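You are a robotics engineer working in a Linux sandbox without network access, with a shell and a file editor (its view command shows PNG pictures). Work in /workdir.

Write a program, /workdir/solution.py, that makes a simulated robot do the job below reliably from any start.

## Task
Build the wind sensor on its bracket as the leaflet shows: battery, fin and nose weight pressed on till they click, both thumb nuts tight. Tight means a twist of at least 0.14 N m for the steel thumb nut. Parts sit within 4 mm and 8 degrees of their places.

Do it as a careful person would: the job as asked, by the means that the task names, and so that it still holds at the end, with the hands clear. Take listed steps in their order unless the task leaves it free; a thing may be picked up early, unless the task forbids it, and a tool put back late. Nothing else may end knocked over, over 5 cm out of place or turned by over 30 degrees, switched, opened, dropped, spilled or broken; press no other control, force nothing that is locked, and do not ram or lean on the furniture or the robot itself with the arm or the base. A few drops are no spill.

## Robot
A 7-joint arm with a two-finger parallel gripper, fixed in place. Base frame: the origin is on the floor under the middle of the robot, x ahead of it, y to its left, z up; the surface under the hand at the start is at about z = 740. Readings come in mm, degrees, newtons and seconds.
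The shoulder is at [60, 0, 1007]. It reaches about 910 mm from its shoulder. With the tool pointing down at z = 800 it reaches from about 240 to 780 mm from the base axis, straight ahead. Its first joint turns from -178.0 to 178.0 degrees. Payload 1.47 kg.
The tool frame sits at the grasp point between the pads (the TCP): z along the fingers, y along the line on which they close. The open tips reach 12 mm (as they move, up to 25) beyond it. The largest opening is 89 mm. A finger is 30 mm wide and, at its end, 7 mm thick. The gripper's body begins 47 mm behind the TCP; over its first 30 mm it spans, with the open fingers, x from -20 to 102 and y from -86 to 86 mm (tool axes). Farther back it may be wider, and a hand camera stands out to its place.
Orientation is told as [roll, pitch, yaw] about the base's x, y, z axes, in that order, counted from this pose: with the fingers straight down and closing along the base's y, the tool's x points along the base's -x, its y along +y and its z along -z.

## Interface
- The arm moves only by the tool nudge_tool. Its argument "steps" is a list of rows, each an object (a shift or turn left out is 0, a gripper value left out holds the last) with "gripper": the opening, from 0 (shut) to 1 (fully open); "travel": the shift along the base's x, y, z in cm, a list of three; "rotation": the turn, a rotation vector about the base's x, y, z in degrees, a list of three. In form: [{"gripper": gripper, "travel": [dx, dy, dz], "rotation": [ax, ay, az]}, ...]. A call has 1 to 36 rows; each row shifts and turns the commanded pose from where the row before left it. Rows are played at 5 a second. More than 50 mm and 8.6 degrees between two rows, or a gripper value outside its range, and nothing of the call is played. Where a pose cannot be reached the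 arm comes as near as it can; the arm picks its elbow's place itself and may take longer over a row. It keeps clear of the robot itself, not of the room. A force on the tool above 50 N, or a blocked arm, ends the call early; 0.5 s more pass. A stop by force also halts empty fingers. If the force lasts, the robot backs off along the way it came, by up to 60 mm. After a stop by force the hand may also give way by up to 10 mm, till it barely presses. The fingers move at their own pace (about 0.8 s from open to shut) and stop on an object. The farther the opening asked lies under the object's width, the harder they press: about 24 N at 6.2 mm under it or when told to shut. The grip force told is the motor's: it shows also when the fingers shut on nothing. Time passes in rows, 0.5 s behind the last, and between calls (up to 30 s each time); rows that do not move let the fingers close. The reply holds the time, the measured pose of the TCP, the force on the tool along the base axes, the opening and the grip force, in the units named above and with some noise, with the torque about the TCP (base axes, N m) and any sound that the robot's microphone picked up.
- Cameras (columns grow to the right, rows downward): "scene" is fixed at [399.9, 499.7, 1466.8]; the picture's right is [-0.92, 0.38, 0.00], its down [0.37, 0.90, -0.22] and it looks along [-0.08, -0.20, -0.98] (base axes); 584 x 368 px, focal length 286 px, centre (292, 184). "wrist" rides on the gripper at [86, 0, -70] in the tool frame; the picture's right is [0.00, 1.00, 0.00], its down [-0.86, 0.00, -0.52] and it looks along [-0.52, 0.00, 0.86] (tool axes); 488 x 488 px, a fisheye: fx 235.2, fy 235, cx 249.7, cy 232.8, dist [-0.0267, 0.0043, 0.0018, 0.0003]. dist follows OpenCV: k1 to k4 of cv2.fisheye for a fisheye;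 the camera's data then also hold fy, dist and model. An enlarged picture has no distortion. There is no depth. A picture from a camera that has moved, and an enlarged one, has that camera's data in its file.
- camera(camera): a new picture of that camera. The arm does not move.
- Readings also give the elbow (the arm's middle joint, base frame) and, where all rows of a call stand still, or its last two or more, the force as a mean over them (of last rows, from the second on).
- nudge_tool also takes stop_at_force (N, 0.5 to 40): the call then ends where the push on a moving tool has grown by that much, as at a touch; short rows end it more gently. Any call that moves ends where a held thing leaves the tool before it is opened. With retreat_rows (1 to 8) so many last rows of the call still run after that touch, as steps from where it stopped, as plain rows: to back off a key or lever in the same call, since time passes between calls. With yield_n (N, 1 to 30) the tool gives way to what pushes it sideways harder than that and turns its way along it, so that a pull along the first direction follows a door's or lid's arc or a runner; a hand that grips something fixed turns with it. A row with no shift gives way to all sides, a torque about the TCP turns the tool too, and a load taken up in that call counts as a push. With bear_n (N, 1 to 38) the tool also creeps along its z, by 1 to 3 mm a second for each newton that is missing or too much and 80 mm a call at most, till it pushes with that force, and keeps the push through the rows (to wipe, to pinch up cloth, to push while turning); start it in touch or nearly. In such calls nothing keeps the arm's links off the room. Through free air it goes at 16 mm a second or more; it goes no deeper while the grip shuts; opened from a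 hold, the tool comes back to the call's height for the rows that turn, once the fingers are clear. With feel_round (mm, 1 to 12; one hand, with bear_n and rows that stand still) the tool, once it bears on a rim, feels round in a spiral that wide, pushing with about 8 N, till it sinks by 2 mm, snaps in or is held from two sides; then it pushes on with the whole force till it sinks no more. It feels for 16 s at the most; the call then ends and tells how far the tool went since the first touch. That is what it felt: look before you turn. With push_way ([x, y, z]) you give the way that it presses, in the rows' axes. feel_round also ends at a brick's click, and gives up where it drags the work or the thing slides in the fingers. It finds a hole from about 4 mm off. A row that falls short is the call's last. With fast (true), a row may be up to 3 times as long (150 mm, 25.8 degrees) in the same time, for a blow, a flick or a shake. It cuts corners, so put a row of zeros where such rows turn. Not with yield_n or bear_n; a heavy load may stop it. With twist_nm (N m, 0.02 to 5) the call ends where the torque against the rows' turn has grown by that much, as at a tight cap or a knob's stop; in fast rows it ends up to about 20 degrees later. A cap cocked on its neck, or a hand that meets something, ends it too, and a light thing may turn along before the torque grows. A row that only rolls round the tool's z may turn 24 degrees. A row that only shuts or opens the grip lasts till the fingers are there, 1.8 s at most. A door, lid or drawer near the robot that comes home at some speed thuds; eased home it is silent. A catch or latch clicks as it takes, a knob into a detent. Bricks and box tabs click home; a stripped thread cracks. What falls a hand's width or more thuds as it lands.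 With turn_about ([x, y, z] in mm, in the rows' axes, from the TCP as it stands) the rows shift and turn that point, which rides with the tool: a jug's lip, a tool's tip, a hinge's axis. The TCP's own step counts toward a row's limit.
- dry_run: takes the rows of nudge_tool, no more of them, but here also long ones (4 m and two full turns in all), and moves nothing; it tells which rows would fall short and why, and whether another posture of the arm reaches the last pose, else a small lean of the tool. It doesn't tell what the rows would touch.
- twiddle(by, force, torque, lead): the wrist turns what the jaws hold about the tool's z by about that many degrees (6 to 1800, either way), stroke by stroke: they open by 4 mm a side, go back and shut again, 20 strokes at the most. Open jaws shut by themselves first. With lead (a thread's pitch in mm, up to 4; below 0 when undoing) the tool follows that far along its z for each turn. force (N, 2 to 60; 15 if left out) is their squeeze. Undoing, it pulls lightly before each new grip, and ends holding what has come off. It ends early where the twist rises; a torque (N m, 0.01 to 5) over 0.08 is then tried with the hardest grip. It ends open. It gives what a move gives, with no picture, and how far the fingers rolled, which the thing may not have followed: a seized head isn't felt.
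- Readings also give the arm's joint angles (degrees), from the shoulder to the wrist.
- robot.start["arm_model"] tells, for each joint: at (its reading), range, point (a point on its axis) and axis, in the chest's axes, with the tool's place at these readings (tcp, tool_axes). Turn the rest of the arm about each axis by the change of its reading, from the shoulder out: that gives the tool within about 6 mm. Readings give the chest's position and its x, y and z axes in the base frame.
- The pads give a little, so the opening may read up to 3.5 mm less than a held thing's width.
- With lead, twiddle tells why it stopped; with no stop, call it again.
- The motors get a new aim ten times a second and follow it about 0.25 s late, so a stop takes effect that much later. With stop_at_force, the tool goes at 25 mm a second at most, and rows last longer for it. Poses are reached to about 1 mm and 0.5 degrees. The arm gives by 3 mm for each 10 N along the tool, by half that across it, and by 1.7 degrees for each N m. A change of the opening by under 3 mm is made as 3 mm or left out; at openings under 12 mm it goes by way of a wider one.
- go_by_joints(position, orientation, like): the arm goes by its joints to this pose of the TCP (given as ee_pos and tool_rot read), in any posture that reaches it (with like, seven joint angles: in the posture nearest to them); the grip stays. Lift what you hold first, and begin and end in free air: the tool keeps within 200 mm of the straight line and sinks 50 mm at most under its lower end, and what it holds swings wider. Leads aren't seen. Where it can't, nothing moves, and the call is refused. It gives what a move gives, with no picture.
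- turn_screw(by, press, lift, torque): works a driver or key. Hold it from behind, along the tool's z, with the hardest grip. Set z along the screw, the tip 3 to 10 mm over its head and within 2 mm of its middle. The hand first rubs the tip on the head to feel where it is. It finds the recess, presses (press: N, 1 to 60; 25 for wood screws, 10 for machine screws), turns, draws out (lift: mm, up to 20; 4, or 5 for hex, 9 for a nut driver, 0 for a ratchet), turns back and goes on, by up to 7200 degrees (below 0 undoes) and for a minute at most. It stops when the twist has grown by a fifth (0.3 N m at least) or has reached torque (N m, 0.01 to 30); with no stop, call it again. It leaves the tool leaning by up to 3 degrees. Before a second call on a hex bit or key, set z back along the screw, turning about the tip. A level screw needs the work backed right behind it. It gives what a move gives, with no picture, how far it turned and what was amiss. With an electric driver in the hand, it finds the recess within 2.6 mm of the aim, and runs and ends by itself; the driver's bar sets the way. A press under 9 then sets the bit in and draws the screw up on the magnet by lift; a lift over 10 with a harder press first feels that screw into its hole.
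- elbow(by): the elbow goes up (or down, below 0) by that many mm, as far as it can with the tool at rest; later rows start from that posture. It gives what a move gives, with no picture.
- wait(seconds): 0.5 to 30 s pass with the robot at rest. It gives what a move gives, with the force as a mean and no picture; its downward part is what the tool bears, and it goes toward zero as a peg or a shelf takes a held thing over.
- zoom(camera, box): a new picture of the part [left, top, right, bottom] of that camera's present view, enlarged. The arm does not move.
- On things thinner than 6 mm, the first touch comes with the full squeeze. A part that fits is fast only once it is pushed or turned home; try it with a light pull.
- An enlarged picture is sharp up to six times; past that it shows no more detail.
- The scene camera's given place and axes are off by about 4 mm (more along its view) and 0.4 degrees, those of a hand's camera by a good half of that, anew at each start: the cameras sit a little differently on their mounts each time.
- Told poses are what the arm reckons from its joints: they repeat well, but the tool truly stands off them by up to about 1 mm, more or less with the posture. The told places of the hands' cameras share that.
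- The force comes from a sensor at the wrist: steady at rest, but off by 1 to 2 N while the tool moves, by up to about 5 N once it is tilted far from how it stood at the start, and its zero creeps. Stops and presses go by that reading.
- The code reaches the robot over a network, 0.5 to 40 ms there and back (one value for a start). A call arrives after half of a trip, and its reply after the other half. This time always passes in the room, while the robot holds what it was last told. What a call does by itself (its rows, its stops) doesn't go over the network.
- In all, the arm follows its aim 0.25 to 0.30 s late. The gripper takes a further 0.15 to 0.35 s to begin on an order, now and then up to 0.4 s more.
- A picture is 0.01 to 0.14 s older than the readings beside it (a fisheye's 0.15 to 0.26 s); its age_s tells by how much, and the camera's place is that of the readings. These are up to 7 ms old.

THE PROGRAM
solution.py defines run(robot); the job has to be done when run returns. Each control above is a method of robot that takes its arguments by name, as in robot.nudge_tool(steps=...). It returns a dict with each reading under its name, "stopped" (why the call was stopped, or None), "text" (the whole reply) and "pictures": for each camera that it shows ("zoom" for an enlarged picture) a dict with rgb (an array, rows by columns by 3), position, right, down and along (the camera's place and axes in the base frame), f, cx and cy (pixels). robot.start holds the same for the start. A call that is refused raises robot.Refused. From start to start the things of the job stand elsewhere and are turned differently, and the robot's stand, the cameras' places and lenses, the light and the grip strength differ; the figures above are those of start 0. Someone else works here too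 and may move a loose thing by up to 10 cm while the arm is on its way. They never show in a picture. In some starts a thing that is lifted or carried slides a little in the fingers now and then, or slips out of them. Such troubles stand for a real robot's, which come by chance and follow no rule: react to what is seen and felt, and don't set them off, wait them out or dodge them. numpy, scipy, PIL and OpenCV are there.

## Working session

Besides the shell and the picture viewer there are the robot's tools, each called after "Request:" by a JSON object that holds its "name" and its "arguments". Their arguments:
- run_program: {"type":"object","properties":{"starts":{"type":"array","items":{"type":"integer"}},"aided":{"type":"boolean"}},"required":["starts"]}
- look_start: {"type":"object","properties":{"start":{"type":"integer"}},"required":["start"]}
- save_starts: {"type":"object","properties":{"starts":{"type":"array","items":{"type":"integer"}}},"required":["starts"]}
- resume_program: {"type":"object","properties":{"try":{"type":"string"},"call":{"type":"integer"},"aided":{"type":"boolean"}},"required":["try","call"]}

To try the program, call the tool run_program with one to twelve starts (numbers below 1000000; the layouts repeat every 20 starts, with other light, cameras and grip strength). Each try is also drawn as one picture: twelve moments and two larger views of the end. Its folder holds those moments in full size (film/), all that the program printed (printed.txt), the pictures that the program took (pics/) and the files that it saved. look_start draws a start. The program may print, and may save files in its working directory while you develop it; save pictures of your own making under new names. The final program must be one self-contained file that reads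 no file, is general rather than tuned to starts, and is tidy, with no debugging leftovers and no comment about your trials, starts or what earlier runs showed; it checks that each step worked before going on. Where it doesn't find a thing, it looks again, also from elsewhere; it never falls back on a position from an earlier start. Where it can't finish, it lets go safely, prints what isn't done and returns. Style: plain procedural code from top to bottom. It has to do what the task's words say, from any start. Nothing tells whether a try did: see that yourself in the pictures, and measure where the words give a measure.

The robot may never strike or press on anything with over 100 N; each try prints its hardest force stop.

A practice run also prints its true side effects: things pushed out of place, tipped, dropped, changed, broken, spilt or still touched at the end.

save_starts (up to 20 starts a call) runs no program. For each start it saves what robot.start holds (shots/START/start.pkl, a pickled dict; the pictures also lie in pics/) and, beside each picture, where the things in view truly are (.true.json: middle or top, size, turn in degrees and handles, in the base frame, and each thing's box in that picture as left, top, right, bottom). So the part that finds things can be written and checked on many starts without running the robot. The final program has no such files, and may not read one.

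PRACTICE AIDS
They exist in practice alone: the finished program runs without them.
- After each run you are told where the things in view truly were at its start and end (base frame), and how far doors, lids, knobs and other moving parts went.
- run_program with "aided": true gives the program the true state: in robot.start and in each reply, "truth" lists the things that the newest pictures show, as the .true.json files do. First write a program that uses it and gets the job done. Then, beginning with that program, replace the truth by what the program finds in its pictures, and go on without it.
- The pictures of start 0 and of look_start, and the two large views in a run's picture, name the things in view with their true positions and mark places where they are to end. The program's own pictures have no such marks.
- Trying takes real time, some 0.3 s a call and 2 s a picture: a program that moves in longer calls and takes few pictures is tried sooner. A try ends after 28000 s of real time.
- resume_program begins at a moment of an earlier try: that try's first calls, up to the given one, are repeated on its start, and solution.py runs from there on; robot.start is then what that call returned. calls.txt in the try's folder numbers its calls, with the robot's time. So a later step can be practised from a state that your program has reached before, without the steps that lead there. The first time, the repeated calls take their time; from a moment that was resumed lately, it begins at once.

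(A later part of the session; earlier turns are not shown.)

```bash
cd /workdir/dev; cat a_geom.py b_models.py
```

```text
"""Builds the wind sensor on its bracket, step by step as the leaflet shows.

Lengths are in mm and angles in degrees. A pose is a 4 x 4 matrix in the base frame.
Things are found by fitting edge models to the hand camera's pictures; every part is
measured again in the hand before it is fitted, and checked once it is in place.
"""
import collections
import functools
import itertools
from types import SimpleNamespace

import cv2
import numpy as np
from scipy import ndimage
from scipy.spatial.distance import cdist
from scipy.spatial.transform import Rotation

TABLE = 740.0
UP = np.array([0.0, 0.0, 1.0])


# ---------------------------------------------------------------- poses

def shift(x=0.0, y=0.0, z=0.0):
    T = np.eye(4)
    T[:3, 3] = x, y, z
    return T


def turn(x=0.0, y=0.0, z=0.0):
    """The pose that turns by this rotation vector."""
    T = np.eye(4)
    T[:3, :3] = Rotation.from_rotvec([x, y, z], degrees=True).as_matrix()
    return T


def nudged(T, v):
    """T shifted by v[:3] and turned by v[3:], both in its own axes."""
    return T @ shift(*v[:3]) @ turn(*v[3:])


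def inverse(T):
    return np.linalg.inv(T)


def apply(T, points):
    return np.asarray(points, float) @ T[:3, :3].T + T[:3, 3]


def rotvec(R):
    return Rotation.from_matrix(R[:3, :3]).as_rotvec(degrees=True)


def offset(A, B):
    """How B stands to A: shift and turn in A's axes."""
    D = inverse(A) @ B
    return np.r_[D[:3, 3], rotvec(D)]


def norm(v):
    return np.linalg.norm(v, axis=-1)


def unit(v):
    v = np.asarray(v, float)
    return v / (norm(v)[..., None] + 1e-12)


def wrap(angle, period=360.0):
    return (angle + period / 2) % period - period / 2


def heading(v):
    return np.degrees(np.arctan2(v[1], v[0]))


def yaw_of(T):
    return heading(T[:3, 0])


def lean_of(T):
    return np.degrees(np.arccos(np.clip(T[2, 2], -1, 1)))


def upright(point, yaw=0.0):
    return shift(*point) @ turn(z=yaw)


# ---------------------------------------------------------------- solids and edges

def box(x0, x1, y0, y1, z0, z1):
    """A solid is a box, cut down to a cylinder or a ball where round_in marks axes."""
    return SimpleNamespace(lo=np.array([x0, y0, z0], float), hi=np.array([x1, y1, z1], float),
                           centre=np.zeros(3), round_in=np.zeros(3), radius=0.0)


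def cylinder(radius, z0, z1, x=0.0):
    solid = box(x - radius, x + radius, -radius, radius, z0, z1)
    solid.centre, solid.round_in, solid.radius = np.array([x, 0.0, 0.0]), np.array([1.0, 1, 0]), radius
    return solid


def depth_in(solids, points):
    """How deep the points lie inside the solids (negative: their distance from them)."""
    best = np.full(points.shape[:-1], -np.inf)
    for s in solids:
        out = np.maximum(s.lo - points, points - s.hi)
        if s.radius:
            radial = norm((points - s.centre) * s.round_in) - s.radius
            out[..., 0] = radial
            if not s.round_in[2]:
                out[..., 1] = radial.clip(max=0)
        best = np.maximum(best, -norm(out.clip(min=0)) - out.max(-1).clip(max=0))
    return best


def hidden_by(solids, points, eye, slack=0.35):
    """Which points the solids hide from the eye."""
    ray = eye - points
    length = norm(ray)
    ray = unit(ray) + 1e-9
    hidden = np.zeros(len(points), bool)
    for s in solids:
        a, b = (s.lo + slack - points) / ray, (s.hi - slack - points) / ray
        near, far = np.minimum(a, b).max(1), np.maximum(a, b).min(1)
        if s.radius:
            p, d = (points - s.centre) * s.round_in, ray * s.round_in
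            dd, pd = (d * d).sum(1), (p * d).sum(1)
            root = np.sqrt((pd ** 2 - dd * ((p * p).sum(1) - (s.radius - slack) ** 2)).clip(min=0))
            near, far = np.maximum(near, (-pd - root) / dd), np.minimum(far, (-pd + root) / dd)
        hidden |= (far > near.clip(min=0) + 1e-6) & (near < length)
    return hidden


def line(a, b, step=1.5):
    """An edge is rows of a point and its tangent."""
    a, b = np.array(a, float), np.array(b, float)
    n = max(2, int(norm(b - a) / step))
    along = (np.arange(n)[:, None] + 0.5) / n
    return np.c_[a + (b - a) * along, np.tile(unit(b - a), (n, 1))]


def outline(corners, trim=0.0, step=1.5):
    corners = np.array(corners, float)
    pairs = zip(corners, np.roll(corners, -1, 0))
    return np.vstack([line(a + unit(b - a) * trim, b - unit(b - a) * trim, step) for a, b in pairs])


def rectangle(x0, x1, y0, y1, z, trim=0.5, step=1.5):
    return outline([(x0, y0, z), (x1, y0, z), (x1, y1, z), (x0, y1, z)], trim, step)


def uprights(x0, x1, y0, y1, z0, z1, step=1.5):
    return np.vstack([line((x, y, z0), (x, y, z1), step) for x in (x0, x1) for y in (y0, y1)])


def box_edges(x0, x1, y0, y1, z0, z1, trim=1.0, step=1.5):
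    return np.vstack([rectangle(x0, x1, y0, y1, z0, trim, step), rectangle(x0, x1, y0, y1, z1, trim, step),
                      uprights(x0, x1, y0, y1, z0 + trim, z1 - trim, step)])


def circle(radius, z, x=0.0, y=0.0):
    a = np.linspace(0, 2 * np.pi, int(12 + 3.2 * radius), endpoint=False)
    return np.c_[x + radius * np.cos(a), y + radius * np.sin(a), z + 0 * a, -np.sin(a), np.cos(a), 0 * a]


def moved_edge(T, edge):
    return np.c_[apply(T, edge[:, :3]), edge[:, 3:] @ T[:3, :3].T]


def silhouette(solid, eye):
    """The edge along which a round solid turns away from the eye."""
    to_eye = (eye - solid.centre) * solid.round_in
    ratio = min(solid.radius / (norm(to_eye) + 1e-9), 1.0)
    facing, spread = unit(to_eye), np.sqrt(1 - ratio ** 2)
    if solid.round_in[2]:
        u = unit(np.cross(facing, [1.0, 0.01, 0.02]))
        ring = np.eye(4)
        ring[:3] = np.c_[u, np.cross(facing, u), facing, solid.centre + facing * solid.radius * ratio]
        edge = moved_edge(ring, circle(solid.radius * spread, 0))
        return edge[((edge[:, :3] > solid.lo) & (edge[:, :3] < solid.hi - [0, 1, 0])).all(1)]
    feet = [solid.centre + solid.radius * (facing * ratio + side * spread * np.cross(UP, facing)) for side in (-1, 1)]
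    return np.vstack([line(f + UP * (solid.lo[2] + 1), f + UP * (solid.hi[2] - 1.5)) for f in feet])
from a_geom import *
# ---------------------------------------------------------------- the things

def skin(solids, step):
    """Points all over the surfaces of the solids."""
    points = []
    for s in solids:
        axes = [np.linspace(a, b, int(np.ceil((b - a) / step)) + 1) for a, b in zip(s.lo, s.hi)]
        grid = np.stack(np.meshgrid(*axes), -1).reshape(-1, 3)
        grid = grid[((grid == s.lo) | (grid == s.hi)).any(1)]
        if s.radius:
            out = (grid - s.centre) * s.round_in
            grid = grid - out * (1 - s.radius / (norm(out) + 1e-9)).clip(min=0)[:, None]
        points.append(grid)
    return np.vstack(points)


def thing(solids, edges, rounds=(), step=3.5, symmetry=360):
    """A model: its solids, its sharp edges, and the round solids whose silhouettes show."""
    return SimpleNamespace(solids=list(solids), edges=list(edges), rounds=list(rounds),
                           skin=skin(solids, step), symmetry=symmetry, rests=[np.eye(4)], riders=[])


def lowest(model, T):
    return apply(T, model.skin)[:, 2].min()


def may_lie(model, *turns):
    """Adds the ways in which a part can come to lie when it falls, the least turned first."""
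    model.rests += [shift(z=-lowest(model, T)) @ T for T in turns]


def frame_of(x, y, hole_x, hole_y, z0, z1, at=0.0):
    """Four walls round a rectangular hole."""
    return [box(at - x, at + x, -y, -hole_y, z0, z1), box(at - x, at + x, hole_y, y, z0, z1),
            box(at - x, at - hole_x, -y, y, z0, z1), box(at + hole_x, at + x, -y, y, z0, z1)]


POSTS = [cylinder(19.95, 26, 55, -120), cylinder(19.95, 26, 89, 120),
         cylinder(2.87, 56, 105.5, -120), cylinder(2.87, 90, 139.5, 120)]
BRACKET = thing(
    [box(-48, 48, -35, 35, 0, 6), cylinder(14, 6, 26), box(-102, 102, -10, 10, 26, 42), box(-23, 23, -16, 16, 26, 42)]
    + frame_of(23.3, 16.3, 19.4, 12.4, 42, 55) + POSTS,
    [rectangle(-11.1, -6.9, -4.1, 4.1, 42.05, step=0.7), rectangle(6.9, 11.1, -4.1, 4.1, 42.05, step=0.7),
     circle(2, 105.8, -120), circle(2, 139.8, 120), circle(12.54, 55.9, -120), circle(12.54, 89.9, 120),
     circle(19.97, 54.3, -120), circle(19.97, 88.3, 120), rectangle(-19.5, 19.5, -12.5, 12.5, 56),
     rectangle(-23.3, 23.3, -16.3, 16.3, 54.5, 4), rectangle(-47.7, 47.7, -34.7, 34.7, 5.7, 9, 3),
     circle(20, 26, -120), circle(20, 26, 120)], POSTS)


def round_thing(steps, circles, symmetry=0):
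    """A turned part: (radius, foot, top) of each step, and (radius, height) of each circular edge."""
    solids = [cylinder(*step) for step in steps]
    return thing(solids, [circle(*c) for c in circles], solids, symmetry=symmetry)


BATTERY = thing([box(-18, 18, -11, 11, 0, 32)], [box_edges(-17.8, 17.8, -10.8, 10.8, 0.2, 31.9, 1.5)], symmetry=180)
BEARING = round_thing([(11, 0, 21.2)], [(8.92, 22.05), (5.6, 22.05), (3.33, 21), (10.97, 21.3), (11, 0.45), (8.92, 0), (5.6, 0)])
NUT = round_thing([(13.9, 4, 15), (8, 0, 4)], [(12.92, 16), (3.92, 16), (3.3, 15.3), (13.7, 4), (7.8, 0), (4.4, 0)])
NOSE = round_thing([(10, 0, 15.5), (7.5, 15.5, 21)], [(8, 20.1), (10, 0.2), (5.5, 0), (4.3, 1.2)])
del NOSE.rounds[1]

SOCKETS = [turn(z=angle) @ shift(18.4, 0, 14) for angle in (30, 150, 270)]
SOCKET_MOUTH = [rectangle(-6.23, 6.23, -6.23, 6.23, 0, step=1), rectangle(-5.2, 5.2, -5.2, 5.2, -1, step=1)]
HUB = round_thing([(27.95, 0, 13.2), (9, 14, 27.9)], [(27.94, 13.2), (27.94, 0), (8.98, 27.45), (3.8, 28), (9, 14), (4.2, 0)], 120)
HUB.edges += [moved_edge(socket, edge) for socket in SOCKETS for edge in SOCKET_MOUTH]

VANE_ROUNDS = [cylinder(10, 0, 27.8), cylinder(10, 0, 11.8, -52), cylinder(4, 12, 23.2, -52)]
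VANE = thing(VANE_ROUNDS + [box(-43, 93, -5.8, 5.8, 0, 11.8), box(92.3, 127.8, -6.8, 6.8, 0, 15.3)],
             [circle(10, 27.8), circle(3.2, 27.8), circle(10, 11.8, -52), circle(2.8, 24.4, -52), circle(10.1, 0.2, -52),
              rectangle(97.7, 124.3, -2.25, 2.25, 15.05, step=1), rectangle(92, 128, -7, 7, 15.6, 2), rectangle(92, 128, -7, 7, 0.3, 2)]
             + [line((a, y, z), (b, y, z), 2.5) for y in (-5.95, 5.95) for z in (0.3, 11.8) for a, b in ((-43, -10), (10, 91))],
             VANE_ROUNDS)
BOSS = [(x, y, z) for x in (-12, 12) for y in (-12, 12) for z in (0, 28)]

FIN_OUTLINE = [(-18, 0), (18, 0), (30, 27), (30, 72), (12, 72)]
FIN = thing([box(-12, 12, -2, 2, -12, 0)] + [box(-18 + (z + 8) / 2.4, min(30, 18 + z / 2.25), -2, 2, z, z + 8) for z in range(0, 72, 8)],
            [outline([(x, y, z) for x, z in FIN_OUTLINE], 1) for y in (-2, 2)]
            + [line((x, -1.5, z), (x, 1.5, z), 0.25) for x, z in FIN_OUTLINE])
FIN.rests = [shift(z=17)]
FIN_STAND = thing([box(-40, 40, -25, 25, 0, 17)], [rectangle(-39.8, 39.8, -24.8, 24.8, z, 5, 2.5) for z in (0.3, 16.8)], symmetry=180)

BOWL = box(31.65, 71.65, -2.84, 17.16, -13.15, 26.85)
BOWL.centre, BOWL.round_in, BOWL.radius = np.array([51.65, -2.84, 6.85]), np.ones(3), 19.82
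RIM = shift(*BOWL.centre) @ turn(x=90)
CUP = thing([box(-5.9, 5.9, -5.9, 5.9, 0, 13.2), box(-5, 5, -5, 5, -10.8, 0), box(6, 33, -2.5, 2.5, 4, 9.8), BOWL],
            [box_edges(-5.76, 5.76, -5.83, 5.83, 0.1, 13.12, step=1), uprights(-5, 5, -5, 5, -8.5, -0.5, 1),
             rectangle(-3.8, 3.8, -3.8, 3.8, -10.87, step=1), rectangle(-5, 5, -5, 5, -9.7, step=1),
             moved_edge(RIM, circle(20, 0)), moved_edge(RIM, circle(18.33, 0))]
            + [line((7, y, z), (31, y, z)) for y in (-2.5, 2.5) for z in (4, 9.8)], [BOWL])
CUP.rests = [shift(z=8) @ turn(y=-10.5) @ turn(x=-90) @ shift(-33, -5.5, -7)]
CUP_STAND = thing([box(-95, 95, -38, 38, 0, 5), box(-95, 95, -38, -8, 0, 20), box(-95, 95, -1, 5, 0, 24.5)],
                  [rectangle(-95, 95, -38, 38, 4.7, 5, 4), rectangle(-95, 95, -38, -8, 20, 5, 4), rectangle(-95, 95, -1, 5, 24.5, 1, 4)]
                  + [rectangle(x - 5.3, x + 5.3, -28.3, -17.7, 20) for x in (-64.7, -4.7, 55.3)], step=5)

SIDE, OTHER_SIDE, HEAD = turn(x=90), turn(x=-90), turn(x=180)
may_lie(BATTERY, SIDE, turn(y=90), HEAD)
may_lie(BEARING, SIDE)
may_lie(NUT, SIDE, HEAD)
may_lie(NOSE, SIDE, turn(x=167))
may_lie(HUB, SIDE, turn(x=143), HEAD)
may_lie(VANE, turn(y=1.3) @ SIDE, turn(y=1.3) @ OTHER_SIDE)
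may_lie(FIN, turn(y=-112.6), SIDE, OTHER_SIDE)
may_lie(CUP, turn(y=2.3) @ SIDE)

AXLES = {"hub": (-120, 0, 68), "vane": (120, 0, 102)}
ROTOR = thing([cylinder(91, 0, 41)], [], step=6)
SENSOR = thing([cylinder(91, 0, 1, -120), box(-120, 250, -20, 20, 0, 1)], [], step=15)

BOARD = shift(0, -96.5, 4.2) @ turn(x=60.2)
LEAFLET = thing([box(-210, 210, -96, 96, 0, 10)] + [box(-210, 210, -99 + 14.6 * k, 96, 0, 25.5 * (k + 1)) for k in range(10)],
                [moved_edge(BOARD, rectangle(-210.4, 210.4, 0, 293.6, 0, step=6))], step=20)


def tip_of(opening):
    """How far the fingertips reach beyond the TCP: they swing on links."""
    return np.sqrt(55.0 ** 2 - (opening / 2 - 9) ** 2) - 29.6


@functools.cache
def hand_solids(opening):
    tip, half = tip_of(opening), opening / 2
    solids = [box(-27, 34, -52, 52, -100, -77), box(-37, 37, -52, 52, -190, -100), box(70, 108, -17, 17, -100, -64),
              box(30, 80, -7, 7, -125, -85), box(-56, -30, -19, 19, -122, -81), box(-20.5, 31, -52, 52, -100, -47)]
    for x, y0, y1, z0, z1 in ((15, half, half + 6.5, tip - 40, tip), (8.5, half + 6, half + 13.5, tip - 42, tip - 9),
                              (15, half + 2, half + 19, tip - 53, tip - 39), (15, half / 2, half + 30, -60, tip - 52),
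                              (8, half, 53 + 0.39 * opening, -90, -34 - 0.2 * opening)):
        solids += [box(-x, x, y0, y1, z0, z1), box(-x, x, -y1, -y0, z0, z1)]
    return solids
```

```bash
cd /workdir/dev; cat c_fit.py d_arm.py
```

```text
from b_models import *
# ---------------------------------------------------------------- fitting models to pictures

def project(view, points):
    """Pixel places of points of the base frame."""
    p = (np.asarray(points, float) - view.pose[:3, 3]) @ view.pose[:3, :3]
    if view.fisheye is None:
        return view.middle + view.f * p[..., :2] / p[..., 2:].clip(min=1.0)
    r = norm(p[..., :2]) + 1e-9
    a = np.arctan2(r, p[..., 2])
    bent = a * (1 + sum(k * a ** (2 * i + 2) for i, k in enumerate(view.fisheye)))
    return view.middle + view.f * p[..., :2] * (bent / r)[..., None]


def inside(view, pixels, margin=2.0):
    rows, columns = view.rgb.shape[:2]
    return ((pixels > margin) & (pixels < np.array([columns, rows]) - 1 - margin)).all(-1)


def sample(image, pixels):
    flat = pixels.reshape(-1, 2).astype(np.float32)
    padded = np.zeros((-(-len(flat) // 512) * 512 + 512, 2), np.float32)
    padded[:len(flat)] = flat
    values = cv2.remap(image, padded.reshape(-1, 512, 2), None, cv2.INTER_LINEAR, borderMode=cv2.BORDER_REPLICATE)
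    return values.reshape(len(padded), -1)[:len(flat)].reshape(*pixels.shape[:-1], -1)


def make_view(picture):
    """A picture with its camera; blockers are the (solids, pose) of the hand as it stood."""
    told = np.eye(4)
    told[:3, :3] = Rotation.from_matrix(np.c_[picture["right"], picture["down"], picture["along"]]).as_matrix()
    told[:3, 3] = picture["position"]
    rgb = np.asarray(picture["rgb"], np.float32)
    tone = np.sqrt(cv2.GaussianBlur(rgb, (0, 0), 0.8) + 6)
    grain = np.percentile(abs(rgb - cv2.GaussianBlur(rgb, (0, 0), 2)), 40) / 0.52
    return SimpleNamespace(rgb=rgb, tone=tone, grain=grain, told=told,
                           pose=told, f=picture["f"], middle=np.array([picture["cx"], picture["cy"]]) - 0.5,
                           fisheye=picture["dist"] if picture.get("model") == "fisheye" else None,
                           blockers=[])


def seen(view, points, others=()):
    """Which points of the base frame are in the picture and not behind the hand or the others."""
    eye = view.pose[:3, 3]
    ok = inside(view, project(view, points)) & ((points - eye) @ view.pose[:3, 2] > 10)
    for solids, T in list(others) + view.blockers:
        back = inverse(T)
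        ok[ok] = ~hidden_by(solids, apply(back, points[ok]), apply(back, eye), slack=-0.3)
    return ok


def visible_edges(model, T, view, others=()):
    """The edges that show of a model at T and of its riders, which are pairs of a model and its place on this one."""
    eye = apply(inverse(T), view.pose[:3, 3])
    edges = np.vstack(model.edges + [silhouette(s, eye) for s in model.rounds])
    edges = edges[~hidden_by(model.solids, edges[:, :3], eye)]
    edges = edges[norm(np.cross(edges[:, 3:], unit(eye - edges[:, :3]))) > 0.15]
    edges = edges[seen(view, apply(T, edges[:, :3]), [*others, *((m.solids, T @ place) for m, place in model.riders)])]
    return np.vstack([edges] + [moved_edge(place, visible_edges(m, T @ place, view, [*others, (model.solids, T)]))
                                for m, place in model.riders])


def edge_normals(view, T, edges):
    """Pixel places, unit normals and pixels per mm of model edges."""
    points = apply(T, edges[:, :3])
    pixels = project(view, points)
    tangent = unit(project(view, apply(T, edges[:, :3] + 0.2 * edges[:, 3:])) - pixels)
    away = points - view.pose[:3, 3]
    scale = view.f / (away @ view.pose[:3, 2] if view.fisheye is None else norm(away))
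    return pixels, tangent @ [[0, 1], [-1, 0]], scale


def edge_matches(model, T, view, reach, others=()):
    """For each visible edge point, the three strongest steps of colour across it within reach."""
    edges = visible_edges(model, T, view, others)
    if len(edges) < 4:
        return None
    pixels, normal, scale = edge_normals(view, T, edges)
    half = int(max(3, reach * np.median(scale))) + 2
    across = np.arange(-half, half + 1.0)
    spots = pixels[:, None] + across[:, None] * normal[:, None]
    side = (normal @ [[0, 1], [-1, 0]])[:, None] * np.clip(0.5 * np.median(scale), 0.7, 2.5)
    profile = sum(sample(view.tone, spots + k * side) for k in (-1, -0.5, 0, 0.5, 1)) / 5
    slope = norm(profile[:, 2:] - profile[:, :-2]) * inside(view, spots[:, 1:-1], 1)
    noise = np.maximum(0.12, 0.8 * view.grain / profile[:, 2:-2].mean(-1))
    a, b, c = slope[:, :-2], slope[:, 1:-1], slope[:, 2:]
    peaks = np.where((b >= a) & (b > c), (b - noise).clip(min=0) / (b + 0.35), 0)
    place = across[2:-2] + (0.5 * (a - c) / (a - 2 * b + c - 1e-6)).clip(-0.5, 0.5)
    best = np.argsort(-peaks, 1)[:, :3]
    return SimpleNamespace(view=view, points=edges[:, :3], normal=normal, scale=scale,
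                           targets=(pixels * normal).sum(1)[:, None] + np.take_along_axis(place, best, 1),
                           strength=np.take_along_axis(peaks, best, 1))


def edge_errors(match, T, camera=None):
    """Distances in mm from the model's edge points to their candidate steps."""
    view = match.view if camera is None else SimpleNamespace(**{**vars(match.view), "pose": camera})
    across = (project(view, apply(T, match.points)) * match.normal).sum(1)
    return (match.targets - across[:, None]) / match.scale[:, None]


def settle(errors, strength, spread, start, width):
    """Robust least squares: errors(v) gives candidates' errors, spread is each parameter's prior."""
    v, free = start.copy(), np.flatnonzero(spread > 0)
    base = errors(start)
    slopes = np.stack([(base - errors(start + 0.01 * np.eye(len(v))[i]))[:, 0] / 0.01 for i in free], 1)
    rows = np.arange(len(base))
    for narrow in (1.0, 1.0, 0.8, 0.6, 0.5, 0.5):
        error = base - (slopes @ (v - start)[free])[:, None]
        weight = strength / (1 + (error / (width * narrow)) ** 2) ** 2
        pick = weight.argmax(1)
        error, weight = error[rows, pick], weight[rows, pick] / (0.25 + 0.5 * width) ** 2
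        normal = (slopes * weight[:, None]).T @ slopes + np.diag(spread[free] ** -2.0)
        v[free] += np.linalg.solve(normal, slopes.T @ (weight * error) - v[free] / spread[free] ** 2)
    return v


def fit(model, guess, views, spread, reach=3.0, others=(), about=np.eye(4), squeezed=None, axle=None):
    """The pose near the guess at which the model's edges lie on the pictures' edges.

    spread tells how far each shift and turn may be off, in the axes of the frame about, which rides
    on the model. A thing squeezed by a tool at some pose gives a little between its fingers; one on
    an axle is expected upright at that point. Also tells the share of the visible edge points that
    found support, and their number.
    """
    expected = (guess if axle is None else upright(axle, yaw_of(guess))) @ about

    def placed(u):
        return nudged(expected, u[:6]) @ inverse(about)

    def drawn(u):
        if squeezed is None:
            return placed(u)
        return squeezed @ np.diag([1, 0.96 + u[6] / 100, 1, 1]) @ inverse(squeezed) @ placed(u)

    spread, v = np.r_[spread, squeezed is not None], np.r_[offset(expected, guess @ about), 0]
    for width in (reach, reach * 0.6, max(0.8, reach * 0.3), 0.7, 0.5):
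        matches = [m for m in (edge_matches(model, drawn(v), view, 1.5 * width, others) for view in views) if m]
        if not matches:
            return SimpleNamespace(pose=guess, support=0.0, count=0)
        strength = np.vstack([m.strength for m in matches])
        errors = lambda u: np.vstack([edge_errors(m, drawn(u)) for m in matches])
        v = settle(errors, strength, spread, v, width)
    blur = np.concatenate([np.maximum(0.45, 0.8 / m.scale) for m in matches])[:, None]
    support = ((abs(errors(v)) < blur) * (strength / 0.3).clip(max=1)).max(1)
    return SimpleNamespace(pose=placed(v), support=support.mean(), count=len(support))


def slide(model, T, view, reach, others, ways):
    """Tries all shifts of a pose along two ways, within reach; gives the best score of its edges and that pose."""
    edges = visible_edges(model, T, view, others)
    if len(edges) < 12:
        return 0.0, T
    edges = edges[::1 + len(edges) // 160]
    pixels, normal, scale = edge_normals(view, T, edges)
    slopes = np.stack([project(view, apply(T, edges[:, :3]) + way) - pixels for way in ways], -1)
    steps = np.arange(-reach, reach + 0.1, 1.25)
    shifts = np.array(list(itertools.product(steps, steps)))
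    spots, across = pixels + (slopes @ shifts.T).transpose(2, 0, 1), normal * np.maximum(scale, 1.3)[:, None]
    step = norm(sample(view.tone, spots + across) - sample(view.tone, spots - across))
    score = (step / (step + 0.8)).mean(1)
    return score.max(), shift(*shifts[score.argmax()] @ ways) @ T


def distinct(model, poses, most):
    """The first few of these poses that differ from each other."""
    kept = []
    for T in poses:
        if len(kept) < most and all(norm(apply(T, model.skin) - apply(other, model.skin)).max() > 4 for other in kept):
            kept.append(T)
    return kept


def search(model, guesses, views, spread, reach, others=(), ways=np.eye(3)[:2], **options):
    """Like fit, but from many rough guesses, each of which may be off by reach."""
    slid = sorted((slide(model, T, views[0], reach, others, ways) for T in guesses), key=lambda pair: -pair[0])
    fits = [fit(model, T, views, spread, 2.5, others, **options) for T in distinct(model, [T for _, T in slid], 4)]
    return max(fits, key=lambda found: found.support)


def calibrate(model, guess, views, others=()):
    """How the camera sits on its mount, and the pose of a fixed thing seen from several sides."""
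    spread, v = np.array([3, 3, 3, 0.4, 0.4, 0.4, 5, 5, 0.02, 0, 0, 2]), np.zeros(12)
    for width in (4.0, 3.0, 2.0, 1.2, 0.8, 0.6, 0.5):
        for view in views:
            view.pose = nudged(view.told, v[:6])
        matches = [m for m in (edge_matches(model, nudged(guess, v[6:]), view, 1.5 * width, others)
                               for view in views) if m]
        errors = lambda u: np.vstack([edge_errors(m, nudged(guess, u[6:]), nudged(m.view.told, u[:6]))
                                      for m in matches])
        v = settle(errors, np.vstack([m.strength for m in matches]), spread, v, width)
    for view in views:
        view.pose = nudged(view.told, v[:6])
    return nudged(np.eye(4), v[:6]), nudged(guess, v[6:])
from c_fit import *
# ---------------------------------------------------------------- the arm

FULL_OPENING = 88.8
SWING = 115.0  # the first joint stays short of the mast behind the shoulder
MAST = np.array([-105.0, 168.0])
POINTING_DOWN = turn(y=180)
ROLLS = np.arange(-170.0, 171.0, 4.0)
DETOURS = [([], 0, 0), ([0.5], 10, 112), ([0.5], -5, 112), ([0.25, 0.75], 0, 112), ([0, 0.5, 1], -12, 108)]
CAMERA = shift(85.7, 0, -70) @ turn(y=-31.15) @ turn(z=90)

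arm = SimpleNamespace(robot=None, pose=None, joints=None, opening=FULL_OPENING, reply=None, mount=np.eye(4),
                      held=None, in_hand=None, width=None, clicks=0, at_rest=False, idle_force=np.zeros(3))
world = {}


class Trouble(Exception):
    """A step went wrong in a way that another try may put right."""


def note(reply):
    arm.reply, arm.joints, arm.opening = reply, np.array(reply["joint angles"], float), reply["width"]
    arm.clicks += any(word in str(reply.get("heard")) for word in ("snap", "click"))
    arm.pose, arm.at_rest = shift(*reply["ee_pos"]), False
    arm.pose[:3, :3] = Rotation.from_euler("xyz", reply["tool_rot"], degrees=True).as_matrix() @ POINTING_DOWN[:3, :3]
    return reply


def learn_arm(robot):
    """Reads the arm's links from its model, as they stand with all joints at zero."""
    arm.robot = robot
    note(robot.start)
    model, chest = robot.start["arm_model"], shift(*robot.start["chest position"])
    chest[:3, :3] = np.array(robot.start["chest axes"]).T
    arm.zero, arm.limits = np.array(model["at"]), np.array(model["range"]).T
    arm.limits[:, 0] = arm.limits[:, 0].clip(-SWING, SWING)
    arm.points, arm.axes = apply(chest, model["point"]), unit(np.array(model["axis"]) @ chest[:3, :3].T)
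    arm.start = arm.aim = arm.pose
    arm.shoulder = arm.points[0]
    T, points, axes = forward(np.zeros(7))
    arm.upper, arm.fore = points[3] - points[1], points[5] - points[3]
    unrolled = Rotation.from_rotvec(-ROLLS[:, None] * UP, degrees=True)
    arm.wrist, arm.hinge = unrolled.apply(apply(inverse(T), points[5])), unrolled.apply(axes[5] @ T[:3, :3])
    arm.lens = make_view(robot.start["pictures"]["wrist"])


def forward(joints):
    """The tool's pose, and a point and the axis of each joint."""
    turns = Rotation.from_rotvec(arm.axes * (joints - arm.zero)[:, None], degrees=True).as_matrix()
    T, points, axes = np.eye(4), np.zeros((7, 3)), np.zeros((7, 3))
    for i in range(7):
        points[i], axes[i] = apply(T, arm.points[i]), T[:3, :3] @ arm.axes[i]
        T[:3, :3] = T[:3, :3] @ turns[i]
        T[:3, 3] = points[i] - T[:3, :3] @ arm.points[i]
    return T @ arm.start, points, axes


def postures(T, stretch=0.996):
    """The joint angles, with the elbow upright and the wrist bent, that give this pose; the least twisted come first.

    Each roll of the last joint puts the wrist somewhere; it counts where the wrist's hinge
    then stands square to the forearm.
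    """
    wrist, hinge = apply(T, arm.wrist) - arm.shoulder, arm.hinge @ T[:3, :3].T
    a, b, c = norm(arm.upper), norm(arm.fore), norm(wrist)
    if c.min() > stretch * (a + b):
        return []
    swing, slope = np.arctan2(wrist[:, 1], wrist[:, 0]), np.arctan2(norm(wrist[:, :2]), wrist[:, 2])
    upper = slope - np.arccos(((a * a + c * c - b * b) / (2 * a * c)).clip(-1, 1)) - np.arctan2(*arm.upper[::2])
    fore = slope + np.arccos(((b * b + c * c - a * a) / (2 * b * c)).clip(-1, 1)) - np.arctan2(*arm.fore[::2])
    along = np.c_[np.sin(fore) * np.cos(swing), np.sin(fore) * np.sin(swing), np.cos(fore)]
    side = np.c_[-np.sin(swing), np.cos(swing), 0 * swing]
    twist = np.arctan2((np.cross(side, hinge) * along).sum(1), (side * hinge).sum(1))
    bend = np.arctan2((np.cross(along, T[:3, 2]) * hinge).sum(1), along @ T[:3, 2])
    table = np.c_[np.degrees(np.c_[swing, upper, 0 * swing, fore - upper, twist, bend]), ROLLS]
    miss, found = (along * hinge).sum(1), []
    for i in np.flatnonzero((miss[:-1] > 0) != (miss[1:] > 0)):
        share = miss[i] / (miss[i] - miss[i + 1])
        joints = wrap(table[i] + share * wrap(table[i + 1] - table[i]))
        within = (joints > arm.limits[0] + 4).all() and (joints < arm.limits[1] - 4).all() and abs(joints[5]) > 12
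        if within and c[i] + share * (c[i + 1] - c[i]) < stretch * (a + b):
            found.append(joints)
    return sorted(found, key=twistedness)


def twistedness(joints):
    return abs(joints[4]) / 90 + max(0, 22 - joints[5]) / 6 + (joints[6] / 130) ** 4


def azimuth(point):
    return heading(np.asarray(point) - arm.shoulder)


def reach_of(point):
    return norm((np.asarray(point) - arm.shoulder)[:2])


def tool_pose(point, yaw, lean=0.0, toward=0.0):
    """The tool at a point with its camera on the side away from yaw, its tip leaning toward a heading."""
    axis = np.array([np.sin(np.radians(toward)), -np.cos(np.radians(toward)), 0])
    return shift(*point) @ turn(*axis * lean) @ turn(z=yaw) @ POINTING_DOWN


def obstacles(*ignored):
    points = [apply(item.pose, item.model.skin) for name, item in world.items() if name not in ignored + (arm.held,)]
    return np.vstack(points + [np.zeros((1, 3))])


@functools.cache
def hand_corners(opening):
    return np.array([corner for s in hand_solids(opening) for corner in itertools.product(*zip(s.lo, s.hi))])


def hand_height(T, opening):
    """How far the hand's lowest point is over the table."""
    return (hand_corners(opening) @ T[2, :3]).min() + T[2, 3] - TABLE


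def clearance(T, joints, opening, points, load=None):
    """The least distance from the hand, the wrist and a load to the points and the table, whose height is well known."""
    solids = hand_solids(opening)
    local = apply(inverse(T), points)
    near = local[(abs(local - [25, 0, -80]) < [110, 110, 130]).all(1)]
    near[:, 1] = abs(near[:, 1])
    gaps = [25.0, -depth_in([s for s in solids if s.hi[1] > 0], near).max(initial=-25), 3 * hand_height(T, opening)]
    if load:
        model = world[load].model
        local = apply(inverse(arm.in_hand), local)
        gaps.append(-depth_in(model.solids, local[norm(local) < norm(model.skin).max() + 25]).max(initial=-25))
        gaps.append(lowest(model, T @ arm.in_hand) - TABLE)
    _, at, _ = forward(joints)
    flange = apply(T, [0, 0, -200])
    centres = np.array([flange, (flange + at[5]) / 2] + [at[5] + share * (at[3] - at[5]) for share in (0, 0.25, 0.5)])
    return min(*gaps, cdist(centres, points).min() - 58, centres[:, 2].min() - TABLE - 58, norm(at[3, :2] - MAST) - 100)


def rows_through(poses, opening=None):
    rows, last = [], arm.aim
    for T in poses:
        rows.append({"travel": ((T[:3, 3] - last[:3, 3]) / 10).tolist(),
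                     "rotation": rotvec(T[:3, :3] @ last[:3, :3].T).tolist()})
        if opening is not None:
            rows[-1]["gripper"] = float(np.clip(opening / FULL_OPENING, 0, 1))
        last = T
    return rows


def between(A, B, step=25.0, swing=6.0):
    """Poses along the straight way from A to B."""
    v = offset(A, B)
    n = int(np.ceil(max(norm(v[:3]) / step, norm(v[3:]) / swing, 1e-3)))
    return [nudged(A, v * k / n) for k in range(1, n + 1)]


def play(poses, opening=None, **options):
    """Moves through the poses. Rows add to the commanded pose, which is never far from the measured one."""
    rows = rows_through(poses, opening)
    for first in range(0, len(rows), 36):
        reply = note(arm.robot.nudge_tool(steps=rows[first:first + 36], **options))
        if reply["stopped"]:
            break
    lag = offset(arm.pose, poses[-1]).reshape(2, 3) * (not reply["stopped"] and "bear_n" not in options)
    arm.aim = nudged(arm.pose, (unit(lag) * np.minimum(norm(lag), [0.6, 0.4])[:, None]).ravel())
    return reply


def come_to_rest():
    """Pictures lag behind the readings, so the arm has to stand still before one is taken."""
    if not arm.at_rest:
        arm.idle_force = note(arm.robot.wait(seconds=0.6))["wrist_force"]
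        arm.at_rest = True


def go_straight(T, step=25.0):
    if stopped := play(between(arm.aim, T, step))["stopped"]:
        raise Trouble(f"stopped on the way ({stopped})")


def keeps_clear(way, points, room, ends):
    """Whether a way, as pairs of a pose and joint angles, has this much room; near the ends it may be tighter."""
    for T, joints in way or []:
        wanted = min([room] + [gap - 1 + 0.1 * max(0, norm(T[:3, 3] - end) - 30) for end, gap in ends])
        if clearance(T, joints, arm.opening, points, arm.held) < wanted:
            return False
    return bool(way)


def way_through(A, joints, poses):
    """The way from A through these poses; None where the arm can't follow it smoothly."""
    way = [(A, joints)]
    for T in poses:
        joints = min(postures(T, 0.999), key=lambda other: abs(other - way[-1][1]).max(), default=None)
        if joints is None or abs(joints - way[-1][1]).max() > (25 if way[1:] else 45):
            return None
        way.append((T, joints))
    return way


def straight_way(A, joints, B):
    return way_through(A, joints, between(A, B, 12, 4))


def joint_way(a, b):
    """The way of a move by the joints; None where the robot wouldn't take it as it is."""
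    share = np.linspace(0, 1, int(abs((b - a) / [1.5, 1.5, 2, 1.5, 3, 3, 6]).max()) + 2)
    way = [(forward(joints)[0], joints) for joints in a + share[:, None] * (b - a)]
    path = np.array([T[:3, 3] for T, _ in way])
    chord = path[0] + share[:, None] * (path[-1] - path[0])
    return way if norm(path - chord).max() < 170 and path[:, 2].min() > min(path[0, 2], path[-1, 2]) - 40 else None


def exits(T, joints, is_clear):
    """Ways from a pose up into more room, each higher than the last, as legs that go straight or by the joints."""
    sideways = [apply(turn(z=azimuth(T[:3, 3]) + angle), [1, 0, 0]) for angle in (180, 135, -135, 90, -90, 45, -45, 0)]
    directions = [UP, -T[:3, 2]] + [UP + slant * side for slant in (0.35, 0.9) for side in sideways]
    found = [("straight", [(T, joints)])]
    for lift in (50, 110, 190):
        rise = np.clip(860 + lift - T[2, 3], 0, lift)
        legs = itertools.chain(
            (("straight", straight_way(T, joints, shift(*rise * way) @ T)) for way in directions),
            (("joints", joint_way(joints, joints + rise / 12 * np.array([aside, -1 - bend / 2, 0, bend, 0, 0, 0])))
             for bend, aside in itertools.product((0, 1, 2), (0, -0.5, 0.5))))
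        found += itertools.islice((leg for leg in legs if is_clear(leg[1])), int(rise > 5))
    return found


def ways_to(T, points, room):
    """Clear ways from here to T, simplest first, as lists of legs."""
    v, goals = offset(arm.pose, T), postures(T, 0.999)
    gaps = [clearance(T, goal, arm.opening, points, arm.held) for goal in goals]
    ends = [(arm.pose[:3, 3], clearance(arm.pose, arm.joints, arm.opening, points, arm.held)),
            (T[:3, 3], max(gaps + [0.0]))]
    is_clear = lambda way: keeps_clear(way, points, room, ends)
    if norm(v[:3]) < 130 and norm(v[3:]) < 30 and is_clear(straight_way(arm.pose, arm.joints, T)):
        yield [("straight", straight_way(arm.pose, arm.joints, T))]
    outs = exits(arm.pose, arm.joints, is_clear)
    for goal in (goal for goal, gap in zip(goals, gaps) if gap > ends[1][1] - 1):
        pairs = sorted(itertools.product(outs, exits(T, goal, is_clear)), key=lambda pair: len(pair[0][1] + pair[1][1]))
        for detour, (out, (kind, back)) in itertools.product(DETOURS, pairs):
            stops = stops_between(out[1][-1][1], back[-1][1], *detour)
            legs = [joint_way(*pair) for pair in zip(stops, stops[1:])]
            if all(legs) and all(map(is_clear, legs)):
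                yield [out] + [("joints", leg) for leg in legs] + [(kind, back[::-1])]


def stops_between(a, b, shares, upper, elbow):
    """Postures from a to b; those in between have the hand drawn in and held high."""
    stops = [a + share * (b - a) for share in shares]
    for stop in stops:
        stop[1:4] = upper, 0, elbow
        stop[5] = np.clip(stop[5], -25, 25) if abs(b[4] - a[4]) > 60 else stop[5]
    return [a, *stops, b]


def follow(kind, way, halvings=2):
    """Goes along one leg. What the robot refuses to take by its joints is taken in halves, or felt along row by row."""
    T, joints = way[-1]
    if abs(offset(way[0][0], T)).max() < 0.01:
        return
    if kind == "straight":
        return go_straight(T)
    angles = Rotation.from_matrix((T @ inverse(POINTING_DOWN))[:3, :3]).as_euler("xyz", degrees=True)
    try:
        reply = note(arm.robot.go_by_joints(position=T[:3, 3].tolist(), orientation=angles.tolist(), like=joints.tolist()))
        arm.aim = arm.pose if reply["stopped"] else T
    except arm.robot.Refused:
        if halvings and len(way) > 6:
            half = max(range(len(way) // 3, 2 * len(way) // 3 + 1), key=lambda i: abs(way[i][1][5]))
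            follow(kind, way[:half + 1], halvings - 1)
            return follow(kind, way[half:], halvings - 1)
        reply = play([pose for (A, _), (B, _) in zip(way, way[1:]) for pose in between(A, B)], stop_at_force=15)
    if reply["stopped"]:
        raise Trouble(f"stopped on the way ({reply['stopped']})")


def travel(T):
    """Goes to T through free air."""
    points = obstacles()
    legs = next((legs for room in (16, 5, 1.5) for legs in ways_to(T, points, room)), None)
    if legs is None:
        raise Trouble("no free way for the hand")
    for kind, way in legs:
        follow(kind, way)
    if norm(arm.pose[:3, 3] - T[:3, 3]) > 5:
        raise Trouble("the arm falls short")


# ---------------------------------------------------------------- looking

def hand_view(picture):
    """A view from the hand camera, tied to the tool's pose and corrected for how the camera sits."""
    view = make_view(picture)
    view.tool = view.pose @ inverse(CAMERA)
    view.tool[:3, 3] = arm.pose[:3, 3]
    view.told = view.tool @ CAMERA
    view.pose = view.told @ arm.mount
    view.blockers = [(fingers(arm.opening), view.tool)]
    return view


def fingers(opening):
    """The solids of the hand that show in its camera."""
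    return hand_solids(opening)[5:]


def snap(points, margin=8.0):
    """An enlarged picture from the hand camera that takes in these points."""
    come_to_rest()
    arm.lens.pose = arm.pose @ CAMERA
    points = np.atleast_2d(points)
    pixels = project(arm.lens, points)
    half = np.ptp(pixels, axis=0).max() / 2 + margin * arm.lens.f / norm(points - arm.lens.pose[:3, 3]).min()
    half = np.clip(half, 28, 150)
    middle = np.clip((pixels.min(0) + pixels.max(0)) / 2, half + 10, 478 - half)
    reply = arm.robot.zoom(camera="wrist", box=[int(round(v)) for v in np.r_[middle - half, middle + half]])
    view = hand_view(reply["pictures"]["zoom"])
    keep_view(view, reply)  # DBG
    return view


def looking_at(point, yaw, distance, lean=0.0, toward=0.0, slant=22.0):
    """The tool pose that has the point at this distance from the camera, slant degrees off the tool's z."""
    T = tool_pose(point, yaw, lean, toward)
    sight = np.array([-np.sin(np.radians(slant)), 0, np.cos(np.radians(slant))])
    return T @ shift(*-(CAMERA[:3, 3] + distance * sight))
```

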